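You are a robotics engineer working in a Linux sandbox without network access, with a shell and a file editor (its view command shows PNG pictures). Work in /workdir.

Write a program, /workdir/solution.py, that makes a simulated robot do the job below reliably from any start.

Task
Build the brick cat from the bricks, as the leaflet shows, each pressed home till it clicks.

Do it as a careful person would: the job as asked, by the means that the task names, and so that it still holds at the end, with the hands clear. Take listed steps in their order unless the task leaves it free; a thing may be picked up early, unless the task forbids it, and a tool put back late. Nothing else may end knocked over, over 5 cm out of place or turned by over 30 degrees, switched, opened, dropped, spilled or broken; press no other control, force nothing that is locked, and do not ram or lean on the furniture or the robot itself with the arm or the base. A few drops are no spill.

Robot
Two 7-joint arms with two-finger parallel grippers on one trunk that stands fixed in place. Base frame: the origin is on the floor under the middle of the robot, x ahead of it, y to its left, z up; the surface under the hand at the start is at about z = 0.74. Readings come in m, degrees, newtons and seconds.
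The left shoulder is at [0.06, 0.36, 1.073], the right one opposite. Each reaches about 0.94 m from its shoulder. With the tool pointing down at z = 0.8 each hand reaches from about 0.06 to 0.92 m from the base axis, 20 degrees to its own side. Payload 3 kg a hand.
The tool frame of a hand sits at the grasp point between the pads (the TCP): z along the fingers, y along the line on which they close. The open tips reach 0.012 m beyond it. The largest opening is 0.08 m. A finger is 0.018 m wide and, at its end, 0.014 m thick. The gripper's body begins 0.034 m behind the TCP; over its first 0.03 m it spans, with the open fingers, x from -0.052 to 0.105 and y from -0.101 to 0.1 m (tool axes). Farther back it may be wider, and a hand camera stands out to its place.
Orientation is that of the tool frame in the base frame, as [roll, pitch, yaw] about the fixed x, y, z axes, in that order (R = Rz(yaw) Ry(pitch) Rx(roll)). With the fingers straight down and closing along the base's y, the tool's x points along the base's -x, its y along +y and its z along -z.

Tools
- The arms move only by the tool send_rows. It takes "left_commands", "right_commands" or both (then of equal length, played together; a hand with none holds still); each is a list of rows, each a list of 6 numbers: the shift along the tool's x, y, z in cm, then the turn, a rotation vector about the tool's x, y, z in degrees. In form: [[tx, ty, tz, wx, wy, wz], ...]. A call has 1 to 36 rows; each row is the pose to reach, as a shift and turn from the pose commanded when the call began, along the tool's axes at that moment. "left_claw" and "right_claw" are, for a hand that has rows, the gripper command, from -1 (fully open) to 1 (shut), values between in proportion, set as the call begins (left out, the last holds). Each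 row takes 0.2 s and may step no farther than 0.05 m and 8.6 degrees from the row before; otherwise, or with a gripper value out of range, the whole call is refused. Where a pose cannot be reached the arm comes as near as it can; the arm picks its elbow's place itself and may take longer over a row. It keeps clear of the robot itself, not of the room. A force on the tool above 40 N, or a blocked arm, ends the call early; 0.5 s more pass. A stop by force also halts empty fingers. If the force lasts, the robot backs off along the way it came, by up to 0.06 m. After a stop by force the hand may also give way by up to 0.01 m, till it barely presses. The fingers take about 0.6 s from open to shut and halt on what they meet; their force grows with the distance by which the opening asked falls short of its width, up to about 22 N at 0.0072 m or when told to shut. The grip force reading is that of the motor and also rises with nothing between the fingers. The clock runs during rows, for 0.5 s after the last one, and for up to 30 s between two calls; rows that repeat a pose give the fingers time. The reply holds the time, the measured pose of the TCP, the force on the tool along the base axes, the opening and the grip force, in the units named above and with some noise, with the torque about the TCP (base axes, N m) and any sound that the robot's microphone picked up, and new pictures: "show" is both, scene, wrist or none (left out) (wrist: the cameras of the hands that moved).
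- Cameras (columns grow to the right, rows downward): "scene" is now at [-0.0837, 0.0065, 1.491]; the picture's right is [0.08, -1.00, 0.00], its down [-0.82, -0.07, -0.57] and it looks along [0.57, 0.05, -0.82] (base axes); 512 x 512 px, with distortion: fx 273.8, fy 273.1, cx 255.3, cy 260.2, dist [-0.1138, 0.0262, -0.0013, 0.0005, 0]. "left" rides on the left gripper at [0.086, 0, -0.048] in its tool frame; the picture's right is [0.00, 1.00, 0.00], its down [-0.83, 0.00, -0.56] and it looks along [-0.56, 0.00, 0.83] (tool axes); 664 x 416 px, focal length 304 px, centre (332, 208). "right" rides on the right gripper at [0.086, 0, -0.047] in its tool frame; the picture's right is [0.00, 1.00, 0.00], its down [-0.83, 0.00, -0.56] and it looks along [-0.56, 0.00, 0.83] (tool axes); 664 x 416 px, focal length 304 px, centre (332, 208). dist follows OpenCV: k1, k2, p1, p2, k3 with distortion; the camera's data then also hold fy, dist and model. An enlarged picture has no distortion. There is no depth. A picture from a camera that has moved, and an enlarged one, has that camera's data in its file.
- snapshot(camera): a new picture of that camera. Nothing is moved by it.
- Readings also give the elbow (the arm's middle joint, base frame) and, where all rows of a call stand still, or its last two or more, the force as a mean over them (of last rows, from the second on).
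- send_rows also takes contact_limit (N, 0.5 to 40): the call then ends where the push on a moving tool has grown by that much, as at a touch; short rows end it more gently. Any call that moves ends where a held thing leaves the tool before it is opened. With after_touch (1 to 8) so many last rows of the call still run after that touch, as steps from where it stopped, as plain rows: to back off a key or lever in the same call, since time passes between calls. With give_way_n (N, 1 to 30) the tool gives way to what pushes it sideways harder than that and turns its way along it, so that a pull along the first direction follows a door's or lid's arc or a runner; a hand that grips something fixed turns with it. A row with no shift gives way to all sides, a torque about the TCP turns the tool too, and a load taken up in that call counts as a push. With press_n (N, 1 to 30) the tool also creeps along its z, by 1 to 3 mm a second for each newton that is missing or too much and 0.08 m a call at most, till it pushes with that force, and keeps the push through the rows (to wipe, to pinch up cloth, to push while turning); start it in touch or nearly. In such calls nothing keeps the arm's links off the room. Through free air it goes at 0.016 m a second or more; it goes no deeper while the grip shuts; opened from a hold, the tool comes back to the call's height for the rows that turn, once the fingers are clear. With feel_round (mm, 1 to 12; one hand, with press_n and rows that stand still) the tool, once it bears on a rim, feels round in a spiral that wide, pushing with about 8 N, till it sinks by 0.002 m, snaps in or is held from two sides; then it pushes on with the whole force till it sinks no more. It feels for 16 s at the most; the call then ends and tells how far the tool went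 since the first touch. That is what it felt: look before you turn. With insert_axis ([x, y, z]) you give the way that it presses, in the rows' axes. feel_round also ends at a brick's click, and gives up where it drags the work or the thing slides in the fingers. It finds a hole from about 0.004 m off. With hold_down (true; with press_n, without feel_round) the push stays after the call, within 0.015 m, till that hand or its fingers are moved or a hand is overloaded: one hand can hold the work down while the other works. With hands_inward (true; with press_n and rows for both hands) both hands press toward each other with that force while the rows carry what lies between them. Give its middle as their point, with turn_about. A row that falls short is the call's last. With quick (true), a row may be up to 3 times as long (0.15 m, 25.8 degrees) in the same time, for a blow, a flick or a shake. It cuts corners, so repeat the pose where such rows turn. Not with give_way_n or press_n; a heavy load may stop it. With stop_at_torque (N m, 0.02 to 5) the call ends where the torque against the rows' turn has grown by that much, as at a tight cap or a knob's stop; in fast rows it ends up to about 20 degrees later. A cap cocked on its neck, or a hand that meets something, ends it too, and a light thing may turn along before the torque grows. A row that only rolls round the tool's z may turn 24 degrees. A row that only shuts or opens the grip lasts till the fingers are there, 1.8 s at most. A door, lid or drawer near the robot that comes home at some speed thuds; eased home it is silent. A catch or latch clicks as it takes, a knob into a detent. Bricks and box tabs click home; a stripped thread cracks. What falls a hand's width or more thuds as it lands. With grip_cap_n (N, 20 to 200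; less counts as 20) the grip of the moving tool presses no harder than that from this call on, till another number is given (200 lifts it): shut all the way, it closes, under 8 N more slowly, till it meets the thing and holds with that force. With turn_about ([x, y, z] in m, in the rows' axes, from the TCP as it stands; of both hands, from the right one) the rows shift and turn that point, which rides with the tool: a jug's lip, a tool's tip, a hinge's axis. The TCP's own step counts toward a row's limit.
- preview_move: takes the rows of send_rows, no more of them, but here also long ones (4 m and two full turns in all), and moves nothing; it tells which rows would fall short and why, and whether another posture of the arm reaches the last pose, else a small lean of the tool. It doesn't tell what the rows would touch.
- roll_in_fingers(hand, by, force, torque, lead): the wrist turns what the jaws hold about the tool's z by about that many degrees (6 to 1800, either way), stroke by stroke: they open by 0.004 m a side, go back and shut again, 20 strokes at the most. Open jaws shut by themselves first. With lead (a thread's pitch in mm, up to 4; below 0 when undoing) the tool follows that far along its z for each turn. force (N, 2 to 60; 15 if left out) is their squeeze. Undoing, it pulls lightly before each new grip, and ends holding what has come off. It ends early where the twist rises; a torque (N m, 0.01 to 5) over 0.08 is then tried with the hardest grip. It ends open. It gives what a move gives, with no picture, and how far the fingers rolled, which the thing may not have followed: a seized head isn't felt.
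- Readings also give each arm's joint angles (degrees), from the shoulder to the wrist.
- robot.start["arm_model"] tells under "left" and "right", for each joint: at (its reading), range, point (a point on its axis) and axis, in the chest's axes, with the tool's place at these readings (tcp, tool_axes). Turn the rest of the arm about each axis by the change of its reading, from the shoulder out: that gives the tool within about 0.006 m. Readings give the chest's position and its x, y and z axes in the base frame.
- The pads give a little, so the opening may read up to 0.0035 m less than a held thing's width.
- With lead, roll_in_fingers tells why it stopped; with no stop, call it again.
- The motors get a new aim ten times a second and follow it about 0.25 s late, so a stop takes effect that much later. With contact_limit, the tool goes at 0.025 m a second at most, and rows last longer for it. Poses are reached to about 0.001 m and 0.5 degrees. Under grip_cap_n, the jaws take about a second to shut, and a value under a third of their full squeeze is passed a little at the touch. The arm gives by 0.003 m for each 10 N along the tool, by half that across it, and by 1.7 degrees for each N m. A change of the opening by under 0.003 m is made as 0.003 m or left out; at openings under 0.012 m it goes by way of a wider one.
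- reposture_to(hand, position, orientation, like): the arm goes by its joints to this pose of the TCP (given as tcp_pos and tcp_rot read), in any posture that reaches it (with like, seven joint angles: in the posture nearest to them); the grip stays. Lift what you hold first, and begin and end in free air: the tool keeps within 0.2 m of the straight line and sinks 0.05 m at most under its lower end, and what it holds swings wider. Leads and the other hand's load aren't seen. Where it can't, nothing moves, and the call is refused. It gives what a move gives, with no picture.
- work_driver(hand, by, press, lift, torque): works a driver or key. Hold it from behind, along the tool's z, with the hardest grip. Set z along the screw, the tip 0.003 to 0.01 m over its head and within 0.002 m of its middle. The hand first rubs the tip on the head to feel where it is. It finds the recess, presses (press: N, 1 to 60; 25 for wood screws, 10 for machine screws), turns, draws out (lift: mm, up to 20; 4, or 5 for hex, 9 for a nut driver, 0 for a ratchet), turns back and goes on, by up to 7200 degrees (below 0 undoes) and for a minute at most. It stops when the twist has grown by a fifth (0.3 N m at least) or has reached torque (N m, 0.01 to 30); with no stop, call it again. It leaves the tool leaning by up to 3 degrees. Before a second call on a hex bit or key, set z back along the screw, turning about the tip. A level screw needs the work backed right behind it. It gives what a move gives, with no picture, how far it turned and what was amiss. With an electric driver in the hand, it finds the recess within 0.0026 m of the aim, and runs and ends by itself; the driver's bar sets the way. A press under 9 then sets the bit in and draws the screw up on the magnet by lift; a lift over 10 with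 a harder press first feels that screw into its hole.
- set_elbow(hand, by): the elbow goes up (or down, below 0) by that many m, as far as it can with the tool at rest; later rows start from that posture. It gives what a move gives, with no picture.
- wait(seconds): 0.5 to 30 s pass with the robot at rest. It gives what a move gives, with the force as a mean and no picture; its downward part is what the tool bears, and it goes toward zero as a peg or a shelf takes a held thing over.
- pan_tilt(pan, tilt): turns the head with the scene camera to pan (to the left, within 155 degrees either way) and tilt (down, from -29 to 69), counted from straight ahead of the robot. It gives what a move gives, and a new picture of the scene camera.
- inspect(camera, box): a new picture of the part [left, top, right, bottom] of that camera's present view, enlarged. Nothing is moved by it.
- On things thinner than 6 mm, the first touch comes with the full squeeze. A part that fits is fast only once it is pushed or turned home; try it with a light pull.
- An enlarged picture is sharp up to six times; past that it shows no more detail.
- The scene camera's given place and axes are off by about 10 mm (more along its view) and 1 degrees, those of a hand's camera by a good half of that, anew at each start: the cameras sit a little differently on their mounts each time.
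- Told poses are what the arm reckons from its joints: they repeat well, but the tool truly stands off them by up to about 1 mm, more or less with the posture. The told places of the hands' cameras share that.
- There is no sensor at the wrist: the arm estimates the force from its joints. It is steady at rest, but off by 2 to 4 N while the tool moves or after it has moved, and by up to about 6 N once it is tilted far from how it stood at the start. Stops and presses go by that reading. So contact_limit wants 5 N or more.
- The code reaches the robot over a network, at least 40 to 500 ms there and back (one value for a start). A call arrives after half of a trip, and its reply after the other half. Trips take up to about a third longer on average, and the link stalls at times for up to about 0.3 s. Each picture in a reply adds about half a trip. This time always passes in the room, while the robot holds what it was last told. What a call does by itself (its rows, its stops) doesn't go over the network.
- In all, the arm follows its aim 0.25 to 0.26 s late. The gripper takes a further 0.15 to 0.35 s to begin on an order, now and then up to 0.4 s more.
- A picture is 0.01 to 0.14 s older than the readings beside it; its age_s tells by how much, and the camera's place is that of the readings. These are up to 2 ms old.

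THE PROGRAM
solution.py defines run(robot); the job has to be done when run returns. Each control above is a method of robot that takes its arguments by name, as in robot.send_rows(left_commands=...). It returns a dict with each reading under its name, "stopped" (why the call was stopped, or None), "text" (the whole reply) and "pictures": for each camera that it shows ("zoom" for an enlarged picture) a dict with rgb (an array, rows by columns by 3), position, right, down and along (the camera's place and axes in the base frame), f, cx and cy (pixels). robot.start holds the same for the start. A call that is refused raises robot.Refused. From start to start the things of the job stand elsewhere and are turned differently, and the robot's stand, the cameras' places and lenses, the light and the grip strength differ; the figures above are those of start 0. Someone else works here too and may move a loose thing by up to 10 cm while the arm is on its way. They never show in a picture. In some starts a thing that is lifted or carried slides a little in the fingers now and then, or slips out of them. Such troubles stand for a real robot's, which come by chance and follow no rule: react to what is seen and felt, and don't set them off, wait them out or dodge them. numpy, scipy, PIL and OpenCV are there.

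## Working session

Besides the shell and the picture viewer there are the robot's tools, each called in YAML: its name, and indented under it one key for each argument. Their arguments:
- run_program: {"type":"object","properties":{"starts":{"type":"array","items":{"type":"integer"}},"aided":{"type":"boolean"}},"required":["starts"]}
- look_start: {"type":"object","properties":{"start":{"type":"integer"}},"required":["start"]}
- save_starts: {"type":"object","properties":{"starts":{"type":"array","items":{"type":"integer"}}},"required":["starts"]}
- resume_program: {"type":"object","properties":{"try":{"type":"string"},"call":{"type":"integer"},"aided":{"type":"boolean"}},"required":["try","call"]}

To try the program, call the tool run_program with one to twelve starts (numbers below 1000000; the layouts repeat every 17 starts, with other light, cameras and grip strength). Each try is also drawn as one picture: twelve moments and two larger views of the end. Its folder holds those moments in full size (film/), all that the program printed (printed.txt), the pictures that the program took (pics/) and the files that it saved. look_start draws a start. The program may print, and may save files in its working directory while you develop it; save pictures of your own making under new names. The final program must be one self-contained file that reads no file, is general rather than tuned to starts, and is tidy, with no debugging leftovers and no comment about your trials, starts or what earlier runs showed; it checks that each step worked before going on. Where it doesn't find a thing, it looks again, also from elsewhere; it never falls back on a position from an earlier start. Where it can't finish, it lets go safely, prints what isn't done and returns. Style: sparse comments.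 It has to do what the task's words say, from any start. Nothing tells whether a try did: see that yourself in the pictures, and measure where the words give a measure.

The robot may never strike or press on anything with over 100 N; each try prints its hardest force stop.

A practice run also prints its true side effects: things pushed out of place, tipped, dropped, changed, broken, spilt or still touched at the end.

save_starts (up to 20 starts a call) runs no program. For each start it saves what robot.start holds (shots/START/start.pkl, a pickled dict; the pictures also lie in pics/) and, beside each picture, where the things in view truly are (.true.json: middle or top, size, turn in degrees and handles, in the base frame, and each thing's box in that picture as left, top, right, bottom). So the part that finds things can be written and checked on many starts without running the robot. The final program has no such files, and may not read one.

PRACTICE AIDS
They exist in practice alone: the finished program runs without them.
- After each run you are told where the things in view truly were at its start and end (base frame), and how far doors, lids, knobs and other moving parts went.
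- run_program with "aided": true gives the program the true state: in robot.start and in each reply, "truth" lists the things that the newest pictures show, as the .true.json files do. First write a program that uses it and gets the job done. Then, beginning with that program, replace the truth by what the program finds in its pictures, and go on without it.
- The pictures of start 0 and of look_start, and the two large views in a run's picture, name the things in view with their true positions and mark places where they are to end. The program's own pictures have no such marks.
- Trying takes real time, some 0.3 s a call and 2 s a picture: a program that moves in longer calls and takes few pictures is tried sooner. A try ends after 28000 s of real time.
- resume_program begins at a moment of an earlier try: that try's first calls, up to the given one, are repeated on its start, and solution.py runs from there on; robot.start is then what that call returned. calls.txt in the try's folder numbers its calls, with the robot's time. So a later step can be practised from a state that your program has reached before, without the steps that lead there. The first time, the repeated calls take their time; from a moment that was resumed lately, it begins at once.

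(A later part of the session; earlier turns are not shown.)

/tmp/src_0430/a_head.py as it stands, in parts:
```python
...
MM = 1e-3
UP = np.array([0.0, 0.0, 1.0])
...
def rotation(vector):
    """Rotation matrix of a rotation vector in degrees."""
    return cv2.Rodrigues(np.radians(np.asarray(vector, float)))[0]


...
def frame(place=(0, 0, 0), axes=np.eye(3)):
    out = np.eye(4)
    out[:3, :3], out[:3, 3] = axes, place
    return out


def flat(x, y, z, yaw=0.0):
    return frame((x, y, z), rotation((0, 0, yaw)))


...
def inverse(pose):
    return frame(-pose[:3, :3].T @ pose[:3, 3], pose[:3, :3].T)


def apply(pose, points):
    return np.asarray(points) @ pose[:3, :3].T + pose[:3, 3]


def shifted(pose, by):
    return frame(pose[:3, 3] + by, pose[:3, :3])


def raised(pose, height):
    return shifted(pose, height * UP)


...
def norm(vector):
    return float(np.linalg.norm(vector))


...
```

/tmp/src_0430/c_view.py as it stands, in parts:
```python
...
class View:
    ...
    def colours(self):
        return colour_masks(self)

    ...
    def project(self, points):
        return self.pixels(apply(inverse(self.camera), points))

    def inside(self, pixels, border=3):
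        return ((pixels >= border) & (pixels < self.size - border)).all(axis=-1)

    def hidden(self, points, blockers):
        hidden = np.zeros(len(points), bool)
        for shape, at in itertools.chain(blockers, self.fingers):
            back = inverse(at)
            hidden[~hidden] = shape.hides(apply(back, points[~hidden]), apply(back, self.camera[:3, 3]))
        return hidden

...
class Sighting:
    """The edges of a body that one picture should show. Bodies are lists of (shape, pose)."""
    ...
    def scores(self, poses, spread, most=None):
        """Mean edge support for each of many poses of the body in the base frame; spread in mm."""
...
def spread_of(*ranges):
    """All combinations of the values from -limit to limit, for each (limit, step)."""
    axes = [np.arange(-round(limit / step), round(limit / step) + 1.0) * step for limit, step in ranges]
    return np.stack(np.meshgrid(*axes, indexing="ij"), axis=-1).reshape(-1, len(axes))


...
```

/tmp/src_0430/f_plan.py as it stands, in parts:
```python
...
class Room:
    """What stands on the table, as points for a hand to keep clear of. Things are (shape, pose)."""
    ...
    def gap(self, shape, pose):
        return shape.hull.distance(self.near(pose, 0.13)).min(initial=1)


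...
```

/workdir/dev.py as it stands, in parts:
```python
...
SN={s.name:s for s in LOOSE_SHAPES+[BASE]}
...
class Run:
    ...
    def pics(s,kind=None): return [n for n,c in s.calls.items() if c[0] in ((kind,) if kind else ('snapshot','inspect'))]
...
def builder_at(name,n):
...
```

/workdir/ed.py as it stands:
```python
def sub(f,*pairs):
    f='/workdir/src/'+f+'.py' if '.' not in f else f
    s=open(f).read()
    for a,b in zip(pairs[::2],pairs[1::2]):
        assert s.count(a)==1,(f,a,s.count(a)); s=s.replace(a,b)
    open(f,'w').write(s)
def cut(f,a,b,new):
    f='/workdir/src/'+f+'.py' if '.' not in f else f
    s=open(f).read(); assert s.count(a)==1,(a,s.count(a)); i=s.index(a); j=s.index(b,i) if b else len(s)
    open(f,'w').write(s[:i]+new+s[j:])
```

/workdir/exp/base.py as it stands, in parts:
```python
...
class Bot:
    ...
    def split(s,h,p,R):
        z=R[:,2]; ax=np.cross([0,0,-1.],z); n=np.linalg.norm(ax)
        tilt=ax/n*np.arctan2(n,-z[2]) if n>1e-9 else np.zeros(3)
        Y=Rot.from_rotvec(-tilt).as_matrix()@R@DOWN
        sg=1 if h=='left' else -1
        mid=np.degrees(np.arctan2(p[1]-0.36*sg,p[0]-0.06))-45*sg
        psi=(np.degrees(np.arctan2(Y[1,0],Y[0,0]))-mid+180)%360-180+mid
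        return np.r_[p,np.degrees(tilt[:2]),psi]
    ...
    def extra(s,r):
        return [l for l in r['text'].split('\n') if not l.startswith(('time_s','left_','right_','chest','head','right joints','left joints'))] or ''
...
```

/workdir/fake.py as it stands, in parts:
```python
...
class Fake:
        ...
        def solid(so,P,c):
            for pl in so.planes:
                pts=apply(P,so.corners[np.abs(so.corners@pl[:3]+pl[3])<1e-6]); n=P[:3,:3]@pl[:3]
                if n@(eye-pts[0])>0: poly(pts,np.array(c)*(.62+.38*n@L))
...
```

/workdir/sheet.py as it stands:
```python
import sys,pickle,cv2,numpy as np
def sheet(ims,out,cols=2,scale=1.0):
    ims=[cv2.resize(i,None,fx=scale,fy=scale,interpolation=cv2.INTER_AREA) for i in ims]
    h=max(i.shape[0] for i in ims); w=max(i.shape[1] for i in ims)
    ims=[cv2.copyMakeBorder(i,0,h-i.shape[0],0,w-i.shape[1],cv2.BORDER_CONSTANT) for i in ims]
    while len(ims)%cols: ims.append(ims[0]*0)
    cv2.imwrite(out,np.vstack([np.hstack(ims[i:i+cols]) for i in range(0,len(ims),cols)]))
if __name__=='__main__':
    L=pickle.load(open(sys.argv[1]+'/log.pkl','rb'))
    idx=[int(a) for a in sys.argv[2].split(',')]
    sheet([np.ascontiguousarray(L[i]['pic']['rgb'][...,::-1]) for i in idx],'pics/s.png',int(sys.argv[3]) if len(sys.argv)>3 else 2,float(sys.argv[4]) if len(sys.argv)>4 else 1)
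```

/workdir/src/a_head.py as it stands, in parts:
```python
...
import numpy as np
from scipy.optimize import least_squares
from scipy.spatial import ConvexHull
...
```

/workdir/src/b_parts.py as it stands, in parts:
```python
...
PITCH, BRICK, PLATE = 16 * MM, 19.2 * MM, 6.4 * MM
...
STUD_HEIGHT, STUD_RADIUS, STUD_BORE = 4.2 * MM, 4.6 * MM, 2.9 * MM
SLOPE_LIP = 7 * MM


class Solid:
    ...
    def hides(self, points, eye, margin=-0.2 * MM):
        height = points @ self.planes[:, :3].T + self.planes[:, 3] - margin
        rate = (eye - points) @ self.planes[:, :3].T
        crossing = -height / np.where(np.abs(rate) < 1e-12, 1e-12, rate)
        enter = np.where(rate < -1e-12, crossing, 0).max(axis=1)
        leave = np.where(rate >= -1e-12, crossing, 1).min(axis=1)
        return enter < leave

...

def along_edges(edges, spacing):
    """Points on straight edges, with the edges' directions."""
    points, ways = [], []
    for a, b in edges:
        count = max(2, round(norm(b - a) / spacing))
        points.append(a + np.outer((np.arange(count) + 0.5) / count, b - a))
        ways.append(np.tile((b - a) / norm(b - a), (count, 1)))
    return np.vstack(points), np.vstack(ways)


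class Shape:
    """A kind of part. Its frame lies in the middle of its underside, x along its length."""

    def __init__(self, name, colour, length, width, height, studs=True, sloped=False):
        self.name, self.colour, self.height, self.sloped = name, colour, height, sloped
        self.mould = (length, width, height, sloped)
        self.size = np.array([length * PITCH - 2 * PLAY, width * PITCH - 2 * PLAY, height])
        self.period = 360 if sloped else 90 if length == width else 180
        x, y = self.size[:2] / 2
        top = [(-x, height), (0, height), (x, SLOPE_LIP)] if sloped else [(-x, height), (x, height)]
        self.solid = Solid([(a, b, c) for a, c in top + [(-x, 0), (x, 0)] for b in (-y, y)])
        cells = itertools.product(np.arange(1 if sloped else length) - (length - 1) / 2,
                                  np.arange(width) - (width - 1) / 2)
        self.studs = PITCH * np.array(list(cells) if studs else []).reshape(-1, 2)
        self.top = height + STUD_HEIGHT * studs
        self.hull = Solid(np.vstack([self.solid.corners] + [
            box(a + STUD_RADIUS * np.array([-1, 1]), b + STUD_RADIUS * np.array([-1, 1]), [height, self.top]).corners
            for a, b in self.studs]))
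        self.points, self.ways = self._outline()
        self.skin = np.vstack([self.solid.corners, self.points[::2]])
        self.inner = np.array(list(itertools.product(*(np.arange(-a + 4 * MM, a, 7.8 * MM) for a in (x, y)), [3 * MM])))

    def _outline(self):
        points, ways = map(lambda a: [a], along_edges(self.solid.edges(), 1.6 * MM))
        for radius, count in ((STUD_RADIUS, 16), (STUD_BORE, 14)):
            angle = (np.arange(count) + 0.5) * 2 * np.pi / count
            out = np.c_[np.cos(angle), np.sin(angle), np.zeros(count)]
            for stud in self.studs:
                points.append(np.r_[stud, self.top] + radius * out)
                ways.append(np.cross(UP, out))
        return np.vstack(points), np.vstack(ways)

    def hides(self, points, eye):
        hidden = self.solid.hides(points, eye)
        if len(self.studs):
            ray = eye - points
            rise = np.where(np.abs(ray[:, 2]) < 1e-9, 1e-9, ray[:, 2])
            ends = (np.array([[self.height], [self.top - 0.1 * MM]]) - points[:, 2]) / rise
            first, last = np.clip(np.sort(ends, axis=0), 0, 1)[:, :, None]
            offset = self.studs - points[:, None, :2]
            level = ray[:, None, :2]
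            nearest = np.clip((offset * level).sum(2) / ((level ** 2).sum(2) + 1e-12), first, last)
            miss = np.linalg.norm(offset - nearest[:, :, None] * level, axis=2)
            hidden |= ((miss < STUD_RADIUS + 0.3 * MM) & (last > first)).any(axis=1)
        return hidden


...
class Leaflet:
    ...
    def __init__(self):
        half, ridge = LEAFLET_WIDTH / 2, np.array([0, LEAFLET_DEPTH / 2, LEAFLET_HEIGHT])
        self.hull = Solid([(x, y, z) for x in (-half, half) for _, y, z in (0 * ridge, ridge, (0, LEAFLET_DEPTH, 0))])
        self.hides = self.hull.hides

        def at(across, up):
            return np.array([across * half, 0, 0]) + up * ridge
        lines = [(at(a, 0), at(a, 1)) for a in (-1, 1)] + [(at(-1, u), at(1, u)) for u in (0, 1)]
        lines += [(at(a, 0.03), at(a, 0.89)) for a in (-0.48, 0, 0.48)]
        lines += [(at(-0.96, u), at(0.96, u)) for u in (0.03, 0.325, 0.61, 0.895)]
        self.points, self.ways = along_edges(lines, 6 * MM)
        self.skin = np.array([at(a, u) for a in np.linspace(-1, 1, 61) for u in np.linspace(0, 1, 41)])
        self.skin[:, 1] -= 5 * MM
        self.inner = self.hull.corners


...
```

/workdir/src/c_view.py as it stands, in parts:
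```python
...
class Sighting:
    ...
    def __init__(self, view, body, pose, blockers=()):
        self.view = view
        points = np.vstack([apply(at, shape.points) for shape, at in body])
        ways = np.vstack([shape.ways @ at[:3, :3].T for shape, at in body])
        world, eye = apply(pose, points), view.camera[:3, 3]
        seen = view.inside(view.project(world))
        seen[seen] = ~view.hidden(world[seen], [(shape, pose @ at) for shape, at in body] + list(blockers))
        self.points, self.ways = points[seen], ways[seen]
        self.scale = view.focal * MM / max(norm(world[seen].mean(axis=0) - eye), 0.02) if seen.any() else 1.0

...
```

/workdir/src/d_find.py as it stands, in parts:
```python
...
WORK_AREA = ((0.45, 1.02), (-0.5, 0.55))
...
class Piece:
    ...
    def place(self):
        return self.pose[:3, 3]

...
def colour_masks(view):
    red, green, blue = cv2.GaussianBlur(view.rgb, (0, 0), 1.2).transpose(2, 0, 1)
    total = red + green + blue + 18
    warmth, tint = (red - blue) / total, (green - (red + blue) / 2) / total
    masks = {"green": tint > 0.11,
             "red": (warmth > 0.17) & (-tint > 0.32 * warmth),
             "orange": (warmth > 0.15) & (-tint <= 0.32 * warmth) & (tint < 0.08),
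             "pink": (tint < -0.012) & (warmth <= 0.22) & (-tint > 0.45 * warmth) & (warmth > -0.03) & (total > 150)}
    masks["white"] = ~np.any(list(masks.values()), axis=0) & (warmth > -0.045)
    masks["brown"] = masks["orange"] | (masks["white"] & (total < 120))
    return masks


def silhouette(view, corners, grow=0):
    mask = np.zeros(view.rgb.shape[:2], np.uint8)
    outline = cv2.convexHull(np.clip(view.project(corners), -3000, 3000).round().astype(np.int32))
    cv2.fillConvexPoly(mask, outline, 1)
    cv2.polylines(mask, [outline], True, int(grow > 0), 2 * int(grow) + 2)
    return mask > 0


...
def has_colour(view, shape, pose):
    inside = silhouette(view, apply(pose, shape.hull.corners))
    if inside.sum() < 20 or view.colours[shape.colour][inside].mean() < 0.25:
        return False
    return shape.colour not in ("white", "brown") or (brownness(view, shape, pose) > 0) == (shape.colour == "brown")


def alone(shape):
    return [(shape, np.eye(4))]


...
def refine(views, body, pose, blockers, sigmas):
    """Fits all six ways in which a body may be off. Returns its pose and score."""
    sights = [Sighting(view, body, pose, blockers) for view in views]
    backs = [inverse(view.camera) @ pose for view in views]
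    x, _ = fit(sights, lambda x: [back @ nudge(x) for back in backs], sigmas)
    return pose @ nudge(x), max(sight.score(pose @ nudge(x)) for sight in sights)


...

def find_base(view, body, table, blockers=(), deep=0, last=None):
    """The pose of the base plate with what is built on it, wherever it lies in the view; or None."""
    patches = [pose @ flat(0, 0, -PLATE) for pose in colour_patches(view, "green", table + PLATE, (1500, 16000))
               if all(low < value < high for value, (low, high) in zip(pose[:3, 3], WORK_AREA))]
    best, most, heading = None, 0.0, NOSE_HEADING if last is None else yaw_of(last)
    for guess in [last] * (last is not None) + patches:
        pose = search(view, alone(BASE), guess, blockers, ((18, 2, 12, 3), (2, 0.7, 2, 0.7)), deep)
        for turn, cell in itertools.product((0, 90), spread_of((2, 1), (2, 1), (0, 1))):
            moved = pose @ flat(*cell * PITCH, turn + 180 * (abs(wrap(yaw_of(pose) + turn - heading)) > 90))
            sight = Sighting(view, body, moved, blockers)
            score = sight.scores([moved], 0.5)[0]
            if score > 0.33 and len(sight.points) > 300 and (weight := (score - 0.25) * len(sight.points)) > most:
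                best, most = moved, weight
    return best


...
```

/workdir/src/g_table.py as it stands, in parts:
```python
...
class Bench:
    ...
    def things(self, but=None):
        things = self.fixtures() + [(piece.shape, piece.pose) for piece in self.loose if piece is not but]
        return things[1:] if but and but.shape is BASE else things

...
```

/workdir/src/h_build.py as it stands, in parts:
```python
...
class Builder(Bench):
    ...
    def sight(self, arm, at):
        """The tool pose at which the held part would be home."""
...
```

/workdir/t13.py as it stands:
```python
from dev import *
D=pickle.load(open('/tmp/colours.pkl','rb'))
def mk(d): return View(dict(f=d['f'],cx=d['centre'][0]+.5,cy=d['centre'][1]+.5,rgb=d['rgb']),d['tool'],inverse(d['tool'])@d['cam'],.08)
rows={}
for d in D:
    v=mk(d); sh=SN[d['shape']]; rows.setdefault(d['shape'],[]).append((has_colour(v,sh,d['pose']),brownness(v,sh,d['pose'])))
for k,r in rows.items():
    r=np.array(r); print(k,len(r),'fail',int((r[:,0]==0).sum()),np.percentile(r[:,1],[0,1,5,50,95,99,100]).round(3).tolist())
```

View /tmp/a.png

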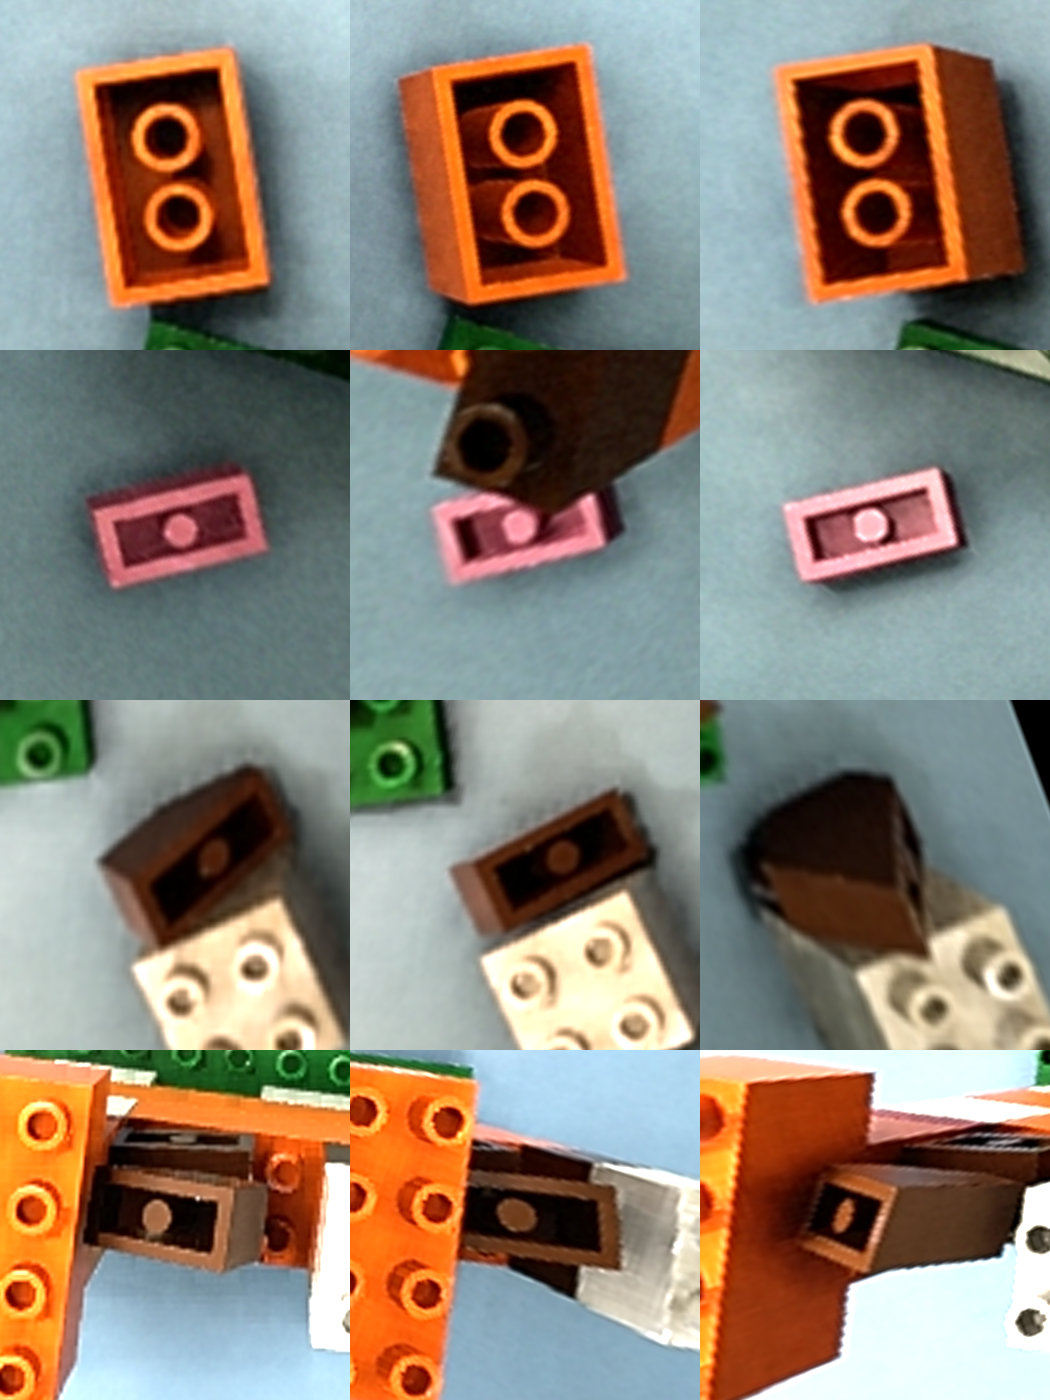

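```bash
cd /workdir; cat > /tmp/p3.py <<'E'
from ed import *
sub('b_parts', "SLOPE_LIP = 7 * MM\n", "SLOPE_LIP, WALL = 7 * MM, 3 * MM\nTUBE_RADII, PIN_RADII = (6.6 * MM, 4.6 * MM), (3.2 * MM,)\n",
'''        self.points, self.ways = self._outline()
        self.skin = np.vstack([self.solid.corners, self.points[::2]])
''', '''        self.points, self.ways = outline(self.solid.edges(), self.studs, self.top, (STUD_RADIUS, STUD_BORE))
        rim = [np.array([i * (x - WALL), j * (y - WALL), 0]) for i, j in ((1, 1), (-1, 1), (-1, -1), (1, -1), (1, 1))]
        tubes = PITCH * cells(length - 1, max(width - 1, 1))
        self.underside = outline(itertools.pairwise(rim), tubes, 0, TUBE_RADII if width > 1 else PIN_RADII)
        self.middle = np.array([0, 0, self.top / 2])
        self.skin = np.vstack([self.solid.corners, self.points[::2]])
''', '''        cells = itertools.product(np.arange(1 if sloped else length) - (length - 1) / 2,
                                  np.arange(width) - (width - 1) / 2)
        self.studs = PITCH * np.array(list(cells) if studs else []).reshape(-1, 2)
''', '''        self.studs = PITCH * cells(length, width)[:0 if not studs else 1 if sloped else None]
''')
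cut('b_parts', "    def _outline(self):", "    def hides(self, points, eye):\n        hidden = self.solid", '''    def edges_for(self, eye):
        """Edge points and their directions, with those of the underside if the eye is below it."""
        if eye[2] > 0:
            return self.points, self.ways
        return np.vstack([self.points, self.underside[0]]), np.vstack([self.ways, self.underside[1]])

''')
cut('b_parts', "def along_edges(", "class Shape:", '''def cells(length, width):
    return np.array(list(itertools.product(*(np.arange(count) - (count - 1) / 2 for count in (length, width)))))


def outline(edges, centres=(), z=0.0, radii=(), spacing=1.6 * MM):
    """Points on straight edges and on level circles, with the edges' directions."""
    points, ways = [], []
    for a, b in edges:
        count = max(2, round(norm(b - a) / spacing))
        points.append(a + np.outer((np.arange(count) + 0.5) / count, b - a))
        ways.append(np.tile((b - a) / norm(b - a), (count, 1)))
    angle = (np.arange(15) + 0.5) * 2 * np.pi / 15
    out = np.c_[np.cos(angle), np.sin(angle), 0 * angle]
    for radius, centre in itertools.product(radii, centres):
        points.append(np.r_[centre, z] + radius * out)
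        ways.append(np.cross(UP, out))
    return np.vstack(points), np.vstack(ways)


''')
sub('b_parts', "along_edges(lines, 6 * MM)", "outline(lines, spacing=6 * MM)", "        self.inner = self.hull.corners\n", '''        self.inner, self.colour = self.hull.corners, None

    def edges_for(self, _eye):
        return self.points, self.ways
''')
sub('c_view', '''        points = np.vstack([apply(at, shape.points) for shape, at in body])
        ways = np.vstack([shape.ways @ at[:3, :3].T for shape, at in body])
        world, eye = apply(pose, points), view.camera[:3, 3]
''', '''        eye = view.camera[:3, 3]
        edges = [(at, *shape.edges_for(apply(inverse(pose @ at), eye))) for shape, at in body]
        points = np.vstack([apply(at, points) for at, points, _ in edges])
        ways = np.vstack([ways @ at[:3, :3].T for at, _, ways in edges])
        world = apply(pose, points)
''')
sub('d_find', "def find_base(", '''def unexplained_places(views, shape, known, table, step=5 * MM):
    """Where the views agree on the shape's colour although nothing known is there, likeliest first."""
    axes = [np.arange(low, high, step) for low, high in (*WORK_AREA, (table + 3 * MM, table + 0.14))]
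    grid = np.stack(np.meshgrid(*axes, indexing="ij"), axis=-1).astype(np.float32)
    alike = (None, shape.colour, "orange") if shape.colour == "brown" else (None, shape.colour)
    votes = []
    for view in views:
        marks = np.where(view.colours[shape.colour], 1, -1).astype(np.int8)
        for other, at in known:
            if other.colour in alike:
                marks[silhouette(view, apply(at, other.hull.corners), 2) & (marks > 0)] = 0
        pixels = view.project(grid)
        at = np.clip(pixels, 0, view.size - 1).astype(int)
        votes.append(marks[at[..., 1], at[..., 0]] * view.inside(pixels))
    open_ = sum(vote > 0 for vote in votes) > 1
    total = np.zeros(open_.shape, np.float32)
    for view, vote in zip(views, votes):
        total[open_] += np.where(vote[open_] < 0, -1.5, vote[open_]) * ~view.hidden(grid[open_], known)
    total = np.maximum(total - 1, 0)
    for _ in range(3):
        peak = grid[np.unravel_index(gaussian_filter(total, 1.5).argmax(), total.shape)]
        near = np.linalg.norm(grid - peak, axis=-1) < 0.5 * norm(shape.size) + step
        if total[near].sum() > 0:
            yield np.average(grid[near], axis=0, weights=total[near])
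        total[near] = 0


def find_fallen(views, shape, place, known, table):
    """The part whose middle is near the place, however it lies; or None."""
    body, room = alone(shape), Room(table, known)
    views = [view for view in views if view.inside(view.project(place), 30) and not view.hidden(place[None], known)[0]]
    views = sorted(views, key=lambda view: norm(view.camera[:3, 3] - place))[:5]

    def best_of(pose, shifts, turns, spread):
        middle = apply(pose, shape.middle)
        poses = np.repeat([frame(middle, rotation(turn)) @ shifted(pose, -middle) for turn in turns], len(shifts), axis=0)
        poses[:, :3, 3] += np.tile(shifts, (len(turns), 1))
        poses = poses[(poses[:, 2, :3] @ shape.hull.corners.T).min(axis=1) + poses[:, 2, 3] > table - spread * MM]
        sights = [Sighting(view, body, pose) for view in views]
        weights = sum((sight.scores(poses, spread, 60) - 0.1) * len(sight.points) ** 0.5 for sight in sights)
        return weights.max(), poses[weights.argmax()]

    def on_table(axes):
        pose = frame(place - axes @ shape.middle, axes)
        return raised(pose, max(0, table - apply(pose, shape.hull.corners)[:, 2].min()))

    if len(views) < 2:
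        return None
    faces = [face for face in shape.solid.planes[:, :3] if face[:2].min() > -0.5 or shape.sloped]
    tilts = [(0, 0, 0), (22, 0, 0), (-22, 0, 0), (0, 22, 0), (0, -22, 0)]
    starts = [on_table(rotation((0, 0, yaw)) @ rotation(tilt) @ Rotation.align_vectors([-UP], [face])[0].as_matrix())
              for face, tilt, yaw in itertools.product(faces, tilts, range(0, 360, 12))]
    rough = [best_of(pose, MM * spread_of(*[(9, 3)] * 3), np.zeros((1, 3)), 2) for pose in starts]
    found = []
    for _, pose in sorted(rough, key=lambda result: -result[0])[:30]:
        _, pose = best_of(pose, MM * spread_of(*[(1.5, 1.5)] * 3), spread_of(*[(12, 6)] * 3), 1)
        for _ in range(2):
            pose, score = refine(views, body, pose, known, (3, 3, 3, 6, 6, 6))
        sights = [Sighting(view, body, pose, known) for view in views]
        weight = sum((sight.scores([pose], 0.4)[0] - 0.2) * len(sight.points) for sight in sights)
        if score > 0.4 and room.gap(shape, pose) > -2.5 * MM:
            found.append(Piece(shape, pose, score, weight))
    return max(found, key=lambda piece: piece.weight, default=None)


def find_base(''')
sub('a_head', "from scipy.optimize", "from scipy.ndimage import gaussian_filter\nfrom scipy.optimize")
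E
PYTHONPATH=. python /tmp/p3.py
cat > t17.py <<'E'
from dev import *
TRUE={0:[(.7,.027,.813),(.729,.082,.758),(.57,.058,.748)],1:[(.864,.062,.748),(.746,-.053,.743),(.599,-.075,.752),(.743,-.01,.752)],
2:[(.673,.005,.816),(.672,.007,.833),(.694,-.037,.856)],3:[(.657,.05,.748),(.642,-.118,.748),(.609,.004,.748),(.673,.039,.756)],
5:[(.844,.045,.752),(.795,-.15,.743),(.753,-.002,.748),(.8,-.062,.748)],7:[(.662,-.03,.751),(.821,.04,.752),(.778,.188,.748),(.783,.008,.757)],
8:[(.713,.052,.76),(.758,.107,.746)],10:[(.649,-.137,.752),(.761,-.038,.756),(.778,-.113,.749),(.759,0,.756)]}
CASES=pickle.load(open('/tmp/fallen.pkl','rb')) if os.path.exists('/tmp/fallen.pkl') else {}
for s in map(int,sys.argv[1].split(',')):
    r=Run(f'024_start{s}'); ks=[k for k in sorted(r.states) if 'drop' in r.states[k]]; extra=[]
    for i,k in enumerate(ks):
        _,b=builder_at(f'024_start{s}',k); shape=SN[r.states[k]['drop'][0]]
        end=min([q for q in r.states if q>k] or [999])
        ns=[q for q in r.pics('snapshot') if k<q<end]; ns=ns[:-2] if end<999 else ns
        if len(ns)<2: print(s,i,'no views'); continue
        views=[r.view(n) for n in ns]; t=time.time()
        known=b.things()+extra
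        places=list(unexplained_places(views,shape,known,b.table)); t1=time.time()-t
        print(s,i,shape.name,len(views),'true',TRUE[s][i],'blobs',[((p-TRUE[s][i])/MM).round().astype(int).tolist() for p in places],f'{t1:.0f}s',end=' ')
        p=min(places,key=lambda p:norm(p-TRUE[s][i]),default=None)
        f=find_fallen(views,shape,p,known,b.table) if p is not None else None
        if f:
            print('->',((apply(f.pose,shape.middle)-TRUE[s][i])/MM).round(1),'up',f.pose[:3,2],f'{f.score:.2f} {f.weight:.0f} {time.time()-t:.0f}s',flush=True); extra.append((shape,f.pose))
            pickle.dump(dict(run=f'024_start{s}',k=k,ns=ns,shape=shape.name,pose=f.pose),open(f'/tmp/fallen_{s}_{i}.pkl','wb'))
        else: print('-> None',flush=True)
E
export OMP_NUM_THREADS=1 OPENBLAS_NUM_THREADS=1; (timeout 570 python t17.py 0,1,2,3 > /tmp/o1 2>&1 & timeout 570 python t17.py 5,7,8,10 > /tmp/o2 2>&1; wait); cat /tmp/o1 /tmp/o2 | cut -c1-220
```

```text
0 0 red 2x2 plate 6 true (0.7, 0.027, 0.813) blobs [[0, 0, 2]] 0s -> [-0.2  0.2  1.7] up [-0.02 -0.01  1.  ] 0.70 533 16s
0 1 no views
0 2 brown 1x2 brick 14 true (0.57, 0.058, 0.748) blobs [[161, 23, 6], [2, -1, 4], [-66, -88, 5]] 4s -> [-0.9 -0.4  0.9] up [0.99 0.11 0.01] 0.71 316 14s
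1 0 brown sloped brick 6 true (0.864, 0.062, 0.748) blobs [[-358, -62, 3], [-358, -152, 4], [-335, -162, 32]] 2s -> [-349.   -54.9    6.4] up [-0.83 -0.    0.57] 0.82 163 13s
1 1 pink tile 5 true (0.746, -0.053, 0.743) blobs [[2, -3, 7], [-4, 11, 14]] 0s -> [0.1 0.2 2.1] up [-0.01 -0.   -1.  ] 0.93 366 7s
1 2 orange 2x3 brick 6 true (0.599, -0.075, 0.752) blobs [[-96, 35, 4], [-96, -90, 4], [-97, -141, 4]] 2s -> [-97.9  37.3  14.2] up [-0.58 -0.08  0.81] 0.61 60 12s
1 3 brown sloped brick 13 true (0.743, -0.01, 0.752) blobs [[1, -1, -1], [121, 70, -3], [-131, -58, 0]] 3s -> [ 0.2 -0.7  1.2] up [-0.01 -0.    1.  ] 0.84 382 17s
2 0 brown sloped brick 5 true (0.673, 0.005, 0.816) blobs [[-183, -35, -64], [-168, -50, -27], [-177, 45, -64]] 2s -> [-174.4  -42.7  -30. ] up [ 0.56  0.   -0.83] 0.66 72 18s
2 1 brown sloped brick 6 true (0.672, 0.007, 0.833) blobs [[-168, 28, -80], [-164, -22, -75], [-201, 49, -81]] 2s -> [-158.9  -34.6  -78.9] up [-0.92  0.03  0.39] 0.78 233 16s
2 2 pink tile 14 true (0.694, -0.037, 0.856) blobs [[0, 1, 4]] 1s -> [-0.4  0.8  2.4] up [-0.07 -0.01  1.  ] 0.96 268 15s
3 0 brown 1x2 brick 6 true (0.657, 0.05, 0.748) blobs [[3, -8, 7], [-152, 30, 4], [-148, -75, 5]] 2s -> [ 2.9 -9.4  5. ] up [ 0.25 -0.95  0.19] 0.67 271 12s
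3 1 brown sloped brick 6 true (0.642, -0.118, 0.748) blobs [[-139, 18, 4], [-139, 83, 4], [-137, 53, 21]] 2s -> [-131.     7.4    4.3] up [-0.96  0.01  0.3 ] 0.59 189 15s
3 2 brown sloped brick 6 true (0.609, 0.004, 0.748) blobs [[-109, 11, 4], [-114, -69, 4], [-99, 25, 31]] 2s -> [-88.8  15.1  21. ] up [-0.91  0.    0.42] 0.72 104 19s
3 3 red 2x2 plate 14 true (0.673, 0.039, 0.756) blobs [[0, 2, 4], [17, -4, -12]] 1s -> None
5 0 orange 2x4 brick 5 true (0.844, 0.045, 0.752) blobs [[-1, -6, 3], [-298, -127, 30], [-336, -143, 1]] 1s -> [-0.4  1.4  1.2] up [-0.01 -0.    1.  ] 0.83 853 13s
5 1 pink tile 6 true (0.795, -0.15, 0.743) blobs [[-1, 1, 6], [-14, 9, 21]] 0s -> [1.1 0.2 1.8] up [-0.01  0.01  1.  ] 0.98 361 9s
5 2 brown sloped brick 6 true (0.753, -0.002, 0.748) blobs [[-1, 4, 4], [-242, -157, 3], [-223, -127, 20]] 1s -> [0.6 0.3 1.2] up [-0.31 -0.95  0.02] 0.79 380 15s
5 3 brown 1x2 brick 14 true (0.8, -0.062, 0.748) blobs [[3, 2, 3], [-288, -141, 3], [-285, -102, 5]] 3s -> [ 1.4 -0.3  0.9] up [-0.05 -1.   -0.  ] 0.85 442 13s
7 0 red 2x2 plate 6 true (0.662, -0.03, 0.751) blobs [[0, 1, 3], [8, 10, 18], [28, 275, 6]] 0s -> [ 0.7 -0.2  0.2] up [-0.35  0.13  0.93] 0.74 496 11s
7 1 orange 2x4 brick 3 true (0.821, 0.04, 0.752) blobs [[-13, -11, 2], [1, 18, 11], [-26, 0, 42]] 0s -> [-3.3 -0.4  0.3] up [ 0.01 -0.   -1.  ] 0.95 825 8s
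7 2 brown sloped brick 3 true (0.778, 0.188, 0.748) blobs [[-2, -3, 7], [-14, -24, 25], [2, 24, -1]] 0s -> [0.6 1.9 0.2] up [-0.55 -0.83 -0.01] 0.68 130 7s
7 3 orange 2x4 brick 12 true (0.783, 0.008, 0.757) blobs [[8, -9, 5], [-5, 178, 3], [-14, 19, 4]] 1s -> [-2.7 -0.8  0.2] up [0.76 0.53 0.37] 0.47 131 15s
8 0 brown sloped brick 6 true (0.713, 0.052, 0.76) blobs [[10, 4, 0], [-201, 117, -10], [-198, -106, -9]] 1s -> [9.  4.  2.6] up [-0.02 -0.    1.  ] 0.61 270 20s
8 1 brown sloped brick 8 true (0.758, 0.107, 0.746) blobs [[2, 2, 4], [-50, -60, 12], [149, 208, 4]] 1s -> [0.2 1.1 0. ] up [ 0.3  -0.56 -0.77] 0.69 348 15s
10 0 white 2x2 brick 6 true (0.649, -0.137, 0.752) blobs [[0, 0, 8], [-99, 141, 42], [-171, 149, 0]] 1s -> [-0.1  0.2  1.8] up [-0. -0. -1.] 0.99 709 14s
10 1 orange 2x3 brick 6 true (0.761, -0.038, 0.756) blobs [[-4, 0, 13], [-229, -88, 17], [-254, -124, -4]] 1s -> [-4.6  1.3  3.7] up [ 0.86 -0.51 -0.08] 0.47 392 16s
10 2 no views
10 3 orange 2x4 brick 13 true (0.759, 0, 0.756) blobs [[4, 8, 11], [-250, -95, 1], [-293, -84, -6]] 1s -> [-4.2  2.9  2.6] up [-0.79  0.62 -0.  ] 0.52 349 18s
```

```bash
cd /workdir; cat > /tmp/p4.py <<'E'
from ed import *
sub('d_find', '''        pixels = view.project(grid)
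        at = np.clip(pixels, 0, view.size - 1).astype(int)
        votes''', '''        _, patch, boxes, _ = cv2.connectedComponentsWithStats((marks > 0).astype(np.uint8))
        largest = 2 * norm(shape.size) * view.focal / max(view.camera[2, 3] - table - 0.06, 0.05)
        marks[(marks > 0) & (boxes[patch, 2:4].max(axis=-1) > largest)] = 0
        pixels = view.project(grid)
        at = np.clip(pixels, 0, view.size - 1).astype(int)
        votes''', '''            pose, score = refine(views, body, pose, known, (3, 3, 3, 6, 6, 6))
        sights = [Sighting(view, body, pose, known) for view in views]
        weight = sum((sight.scores([pose], 0.4)[0] - 0.2) * len(sight.points) for sight in sights)
        if score > 0.4 and room.gap(shape, pose) > -2.5 * MM:
            found.append(Piece(shape, pose, score, weight))
''', '''            pose, _ = refine(views, body, pose, known, (3, 3, 3, 6, 6, 6))
        sights = [Sighting(view, body, pose, known) for view in views]
        counts = np.array([len(sight.points) for sight in sights])
        score = counts @ [sight.scores([pose], 0.4)[0] for sight in sights] / (counts.sum() + 20)
        if score > 0.3 and room.gap(shape, pose) > -2.5 * MM:
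            found.append(Piece(shape, pose, score, (score - 0.2) * counts.sum()))
''')
E
PYTHONPATH=. python /tmp/p4.py; export OMP_NUM_THREADS=1 OPENBLAS_NUM_THREADS=1; (timeout 570 python t17.py 0,1,2,3 > /tmp/o1 2>&1 & timeout 570 python t17.py 5,7,8,10 > /tmp/o2 2>&1; wait); cat /tmp/o1 /tmp/o2 | sed 's/true ([^)]*)//; s/  */ /g' | cut -c1-200
```

```text
0 0 red 2x2 plate 6 blobs [[0, 0, 2]] 1s -> [-0.2 0.2 1.7] up [-0.02 -0.01 1. ] 0.63 520 17s
0 1 no views
0 2 brown 1x2 brick 14 blobs [[161, 23, 6], [2, -1, 4], [158, 15, 20]] 2s -> [-0.9 -0.4 0.9] up [0.99 0.11 0.01] 0.61 304 11s
1 0 brown sloped brick 6 blobs [[-1, -3, 0], [-168, -99, 8], [-166, -45, 9]] 0s -> [ 0.1 -0.5 1. ] up [-1. 0.09 -0. ] 0.58 131 8s
1 1 pink tile 5 blobs [[2, -3, 7], [-4, 11, 14]] 0s -> [0.1 0.2 2.1] up [-0.01 -0. -1. ] 0.77 350 8s
1 2 orange 2x3 brick 6 blobs [[8, 1, 3], [-15, 0, 11], [102, 277, 8]] 1s -> [-0.3 0. 1. ] up [ 0. 0. -1.] 0.88 1100 13s
1 3 brown sloped brick 13 blobs [[1, -1, -1], [-43, -16, 4], [-118, -54, -7]] 1s -> [ 0.2 -0.7 1.2] up [-0.01 -0. 1. ] 0.66 369 16s
2 0 brown sloped brick 5 blobs [[22, -30, -52], [27, 27, -57]] 0s -> [ 30. -28.9 -41.3] up [-0.94 0.12 0.31] 0.56 117 8s
2 1 brown sloped brick 6 blobs [[-3, 3, 4], [-14, 4, -22], [16, 45, -79]] 0s -> [0.1 0.6 1.4] up [ 0.23 0.34 -0.91] 0.71 398 21s
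2 2 pink tile 14 blobs [[0, 1, 4]] 1s -> [-0.4 0.8 2.4] up [-0.07 -0.01 1. ] 0.69 254 15s
3 0 brown 1x2 brick 6 blobs [[3, -8, 7], [45, 78, 0], [-2, -10, 26]] 1s -> [ 2.9 -9.4 5. ] up [ 0.25 -0.95 0.19] 0.54 260 11s
3 1 brown sloped brick 6 blobs [[1, 5, 4], [-2, 3, 21], [42, 92, 19]] 1s -> [-0.5 -0.1 1.5] up [ 0.07 -1. -0.02] 0.60 324 15s
3 2 brown sloped brick 6 blobs [[3, 5, 4], [68, 5, 13], [79, -22, 21]] 1s -> [0. 0.7 1.8] up [-0.29 -0.96 -0.02] 0.62 328 15s
3 3 red 2x2 plate 14 blobs [[0, 2, 4], [17, -4, -12]] 1s -> None
5 0 orange 2x4 brick 5 blobs [[-1, -6, 3], [-298, -127, 30], [-336, -143, 1]] 1s -> [-0.4 1.4 1.2] up [-0.01 -0. 1. ] 0.66 840 14s
5 1 pink tile 6 blobs [[-1, 1, 6], [-14, 9, 21]] 1s -> [1.1 0.2 1.8] up [-0.01 0.01 1. ] 0.87 343 10s
5 2 brown sloped brick 6 blobs [[-1, 4, 4], [-8, -2, 19], [-86, -74, 27]] 0s -> [0.6 0.3 1.2] up [-0.31 -0.95 0.02] 0.71 366 14s
5 3 brown 1x2 brick 14 blobs [[3, 2, 3], [-12, 3, 16], [-130, -13, 36]] 1s -> [ 1.4 -0.3 0.9] up [-0.05 -1. -0. ] 0.68 428 11s
7 0 red 2x2 plate 6 blobs [[0, 1, 3], [8, 10, 18], [28, 275, 6]] 0s -> [ 0.7 -0.2 0.2] up [-0.35 0.13 0.93] 0.64 483 12s
7 1 orange 2x4 brick 3 blobs [[-13, -11, 2], [1, 18, 11], [-26, 0, 42]] 0s -> [-3.3 -0.4 0.3] up [ 0.01 -0. -1. ] 0.86 807 9s
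7 2 brown sloped brick 3 blobs [[-2, -3, 7], [-14, -24, 25], [2, 24, -1]] 0s -> [0.6 1.9 0.2] up [-0.55 -0.83 -0.01] 0.63 118 7s
7 3 orange 2x4 brick 12 blobs [[8, -9, 5], [-5, 178, 3], [-14, 19, 4]] 1s -> [-3.1 -1.7 3. ] up [-0.68 -0.48 0.55] 0.33 273 16s
8 0 brown sloped brick 6 blobs [[10, 4, 0], [-218, 88, -9], [-254, 83, -11]] 1s -> [9. 4. 2.6] up [-0.02 -0. 1. ] 0.53 260 20s
8 1 brown sloped brick 8 blobs [[2, 2, 4], [-50, -60, 12], [163, 240, -1]] 1s -> [0.2 1.1 0. ] up [ 0.3 -0.56 -0.77] 0.58 337 15s
10 0 white 2x2 brick 6 blobs [[0, 0, 8], [157, 48, -8], [118, 90, 3]] 1s -> [-0.1 0.2 1.8] up [-0. -0. -1.] 0.75 694 13s
10 1 orange 2x3 brick 6 blobs [[-4, 0, 13], [-229, -88, 17], [-254, -124, -4]] 1s -> [-4.6 1.3 3.7] up [ 0.86 -0.51 -0.08] 0.43 384 15s
10 2 no views
10 3 orange 2x4 brick 13 blobs [[4, 8, 11], [-250, -95, 1], [-293, -84, -6]] 1s -> [-4.2 2.9 2.6] up [-0.79 0.62 -0. ] 0.40 341 16s
```

```bash
cd /workdir; cat > t18.py <<'E'
from dev import *
rows=[]
for key in sys.argv[1:]:
    d=pickle.load(open(f'/tmp/fallen_{key}.pkl','rb')); r=Run(d['run']); sh=SN[d['shape']]; c=apply(d['pose'],sh.middle)
    vs=sorted([r.view(n) for n in d['ns']],key=lambda v:norm(v.camera[:3,3]-c))[:4]; row=[]
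    for v in vs:
        u=v.project(c); M=np.array([[2.2,0,140-2.2*u[0]],[0,2.2,140-2.2*u[1]]]); im=cv2.warpAffine(np.clip(v.rgb[...,::-1]*130/max(v.rgb.mean(),60),0,255).astype(np.uint8),M,(280,280),flags=cv2.INTER_CUBIC)
        for q in v.project(apply(d['pose'],Sighting(v,alone(sh),d['pose']).points)): cv2.circle(im,tuple(int(x) for x in M@np.r_[q,1]),1,(255,255,0),-1)
        row.append(im)
    rows.append(np.hstack(row+[row[0]*0]*(4-len(row))))
cv2.imwrite('/tmp/a.png',np.vstack(rows))
E
python t18.py 10_1 10_3 7_3 2_0
```

```text
(no output)
```

View /tmp/a.png

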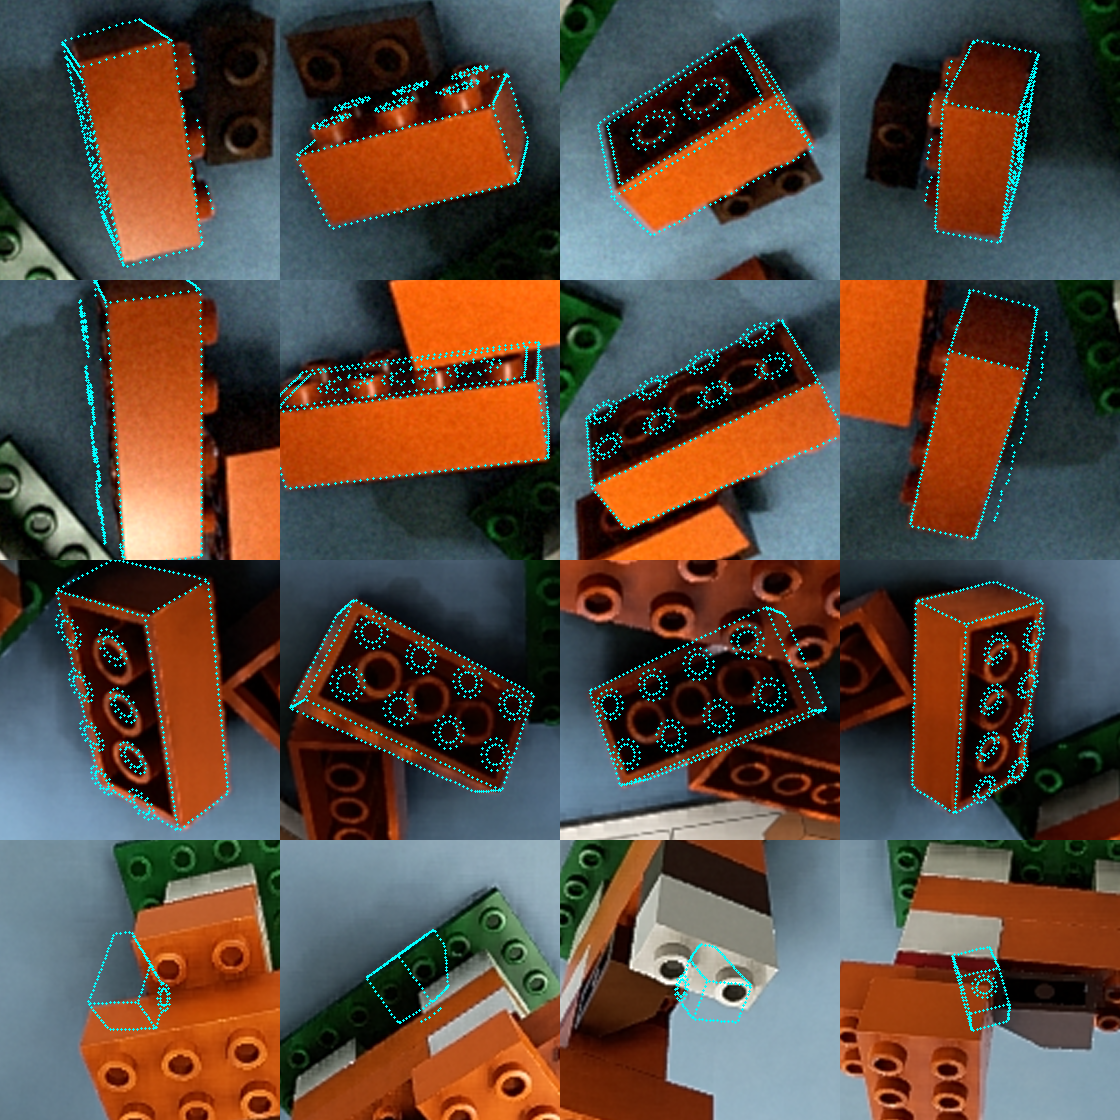

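```bash
cd /workdir; cat > /tmp/p5.py <<'E'
from ed import *
sub('d_find', '''    masks["brown"] = masks["orange"] | (masks["white"] & (total < 120))''', '''    masks["brown"] = (masks["orange"] & (warmth < 0.5)) | (masks["white"] & (total < 120))''',
'''    alike = (None, shape.colour, "orange") if shape.colour == "brown" else (None, shape.colour)
''', '', "if other.colour in alike:", "if other.colour in (None, shape.colour):")
cut('d_find', "    if len(views) < 2:\n        return None\n", "def find_base(", '''    def polished(pose):
        _, pose = best_of(pose, MM * spread_of(*[(3, 1.5)] * 3), np.zeros((1, 3)), 1)
        _, pose = best_of(pose, MM * spread_of(*[(1.2, 1.2)] * 3), spread_of(*[(10, 5)] * 3), 0.8)
        for _ in range(2):
            pose, _ = refine(views, body, pose, known, (3, 3, 3, 6, 6, 6))
        sights = [Sighting(view, body, pose, known) for view in views]
        counts = np.array([len(sight.points) for sight in sights])
        score = counts @ [sight.scores([pose], 0.4)[0] for sight in sights] / (counts.sum() + 20)
        coloured = counts @ [has_colour(view, shape, pose) for view in views] > 0.6 * counts.sum()
        return Piece(shape, pose, score, (score - 0.2) * counts.sum() * coloured * (room.gap(shape, pose) > -3 * MM))

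    if len(views) < 2:
        return None
    faces = [face for face in shape.solid.planes[:, :3] if face[:2].min() > -0.5 or shape.sloped]
    tilts = [(0, 0, 0), (22, 0, 0), (-22, 0, 0), (0, 22, 0), (0, -22, 0)]
    starts = [on_table(rotation((0, 0, yaw)) @ rotation(tilt) @ Rotation.align_vectors([-UP], [face])[0].as_matrix())
              for face, tilt, yaw in itertools.product(faces, tilts, range(0, 360, 12))]
    rough = [best_of(pose, MM * spread_of(*[(9, 3)] * 3), np.zeros((1, 3)), 2) for pose in starts]
    found = [polished(pose) for _, pose in sorted(rough, key=lambda result: -result[0])[:30]]
    best = max(found, key=lambda piece: piece.weight)
    half = flat(0, 0, shape.height / 2)
    turns = [np.zeros(3), *(angle * axis for axis in np.eye(3) for angle in (90, 180, 270))]
    found += [polished(best.pose @ half @ frame(axes=rotation(turn)) @ inverse(half)) for turn in turns]
    best = max(found, key=lambda piece: piece.weight)
    return best if best.weight > 0 and best.score > 0.33 else None


''')
E
PYTHONPATH=. python /tmp/p5.py; python t13.py | cut -c1-40; export OMP_NUM_THREADS=1 OPENBLAS_NUM_THREADS=1; (timeout 560 python t17.py 0,1,2,3 > /tmp/o1 2>&1 & timeout 560 python t17.py 5,7,8,10 > /tmp/o2 2>&1; wait); cat /tmp/o1 /tmp/o2 | sed 's/true ([^)]*)//; s/  */ /g; s/sloped brick/sl/' | cut -c1-200
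```

```text
white 2x2 brick 372 fail 0 [-0.326, -0.3
white 1x2 brick 243 fail 0 [-0.287, -0.2
brown sloped brick 450 fail 0 [0.094, 0.
red 2x2 plate 170 fail 1 [0.033, 0.169, 
brown 1x2 brick 202 fail 0 [0.013, 0.039
pink tile 145 fail 0 [-0.247, -0.247, -0
orange 2x3 brick 90 fail 0 [0.398, 0.404
0 0 red 2x2 plate 6 blobs [[0, 0, 2]] 0s -> [-0.2 0.2 1.7] up [-0.02 -0.01 1. ] 0.63 520 17s
0 1 no views
0 2 brown 1x2 brick 14 blobs [[2, -1, 4], [159, 25, 4], [245, 218, -2]] 2s Traceback (most recent call last):
 File "/workdir/t17.py", line 19, in <module>
 f=find_fallen(views,shape,p,known,b.table) if p is not None else None
 ~~~~~~~~~~~^^^^^^^^^^^^^^^^^^^^^^^^^^^^^
 File "<string>", line 744, in find_fallen
 File "<string>", line 723, in polished
 File "<string>", line 716, in best_of
 return umr_maximum(a, axis, None, out, keepdims, initial, where)
ValueError: zero-size array to reduction operation maximum which has no identity
5 0 orange 2x4 brick 5 blobs [[-1, -6, 3], [-298, -127, 30], [-336, -143, 1]] 1s Traceback (most recent call last):
 File "/workdir/t17.py", line 19, in <module>
 f=find_fallen(views,shape,p,known,b.table) if p is not None else None
 ~~~~~~~~~~~^^^^^^^^^^^^^^^^^^^^^^^^^^^^^
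 File "<string>", line 744, in find_fallen
 File "<string>", line 723, in polished
 File "<string>", line 716, in best_of
 return umr_maximum(a, axis, None, out, keepdims, initial, where)
ValueError: zero-size array to reduction operation maximum which has no identity
```

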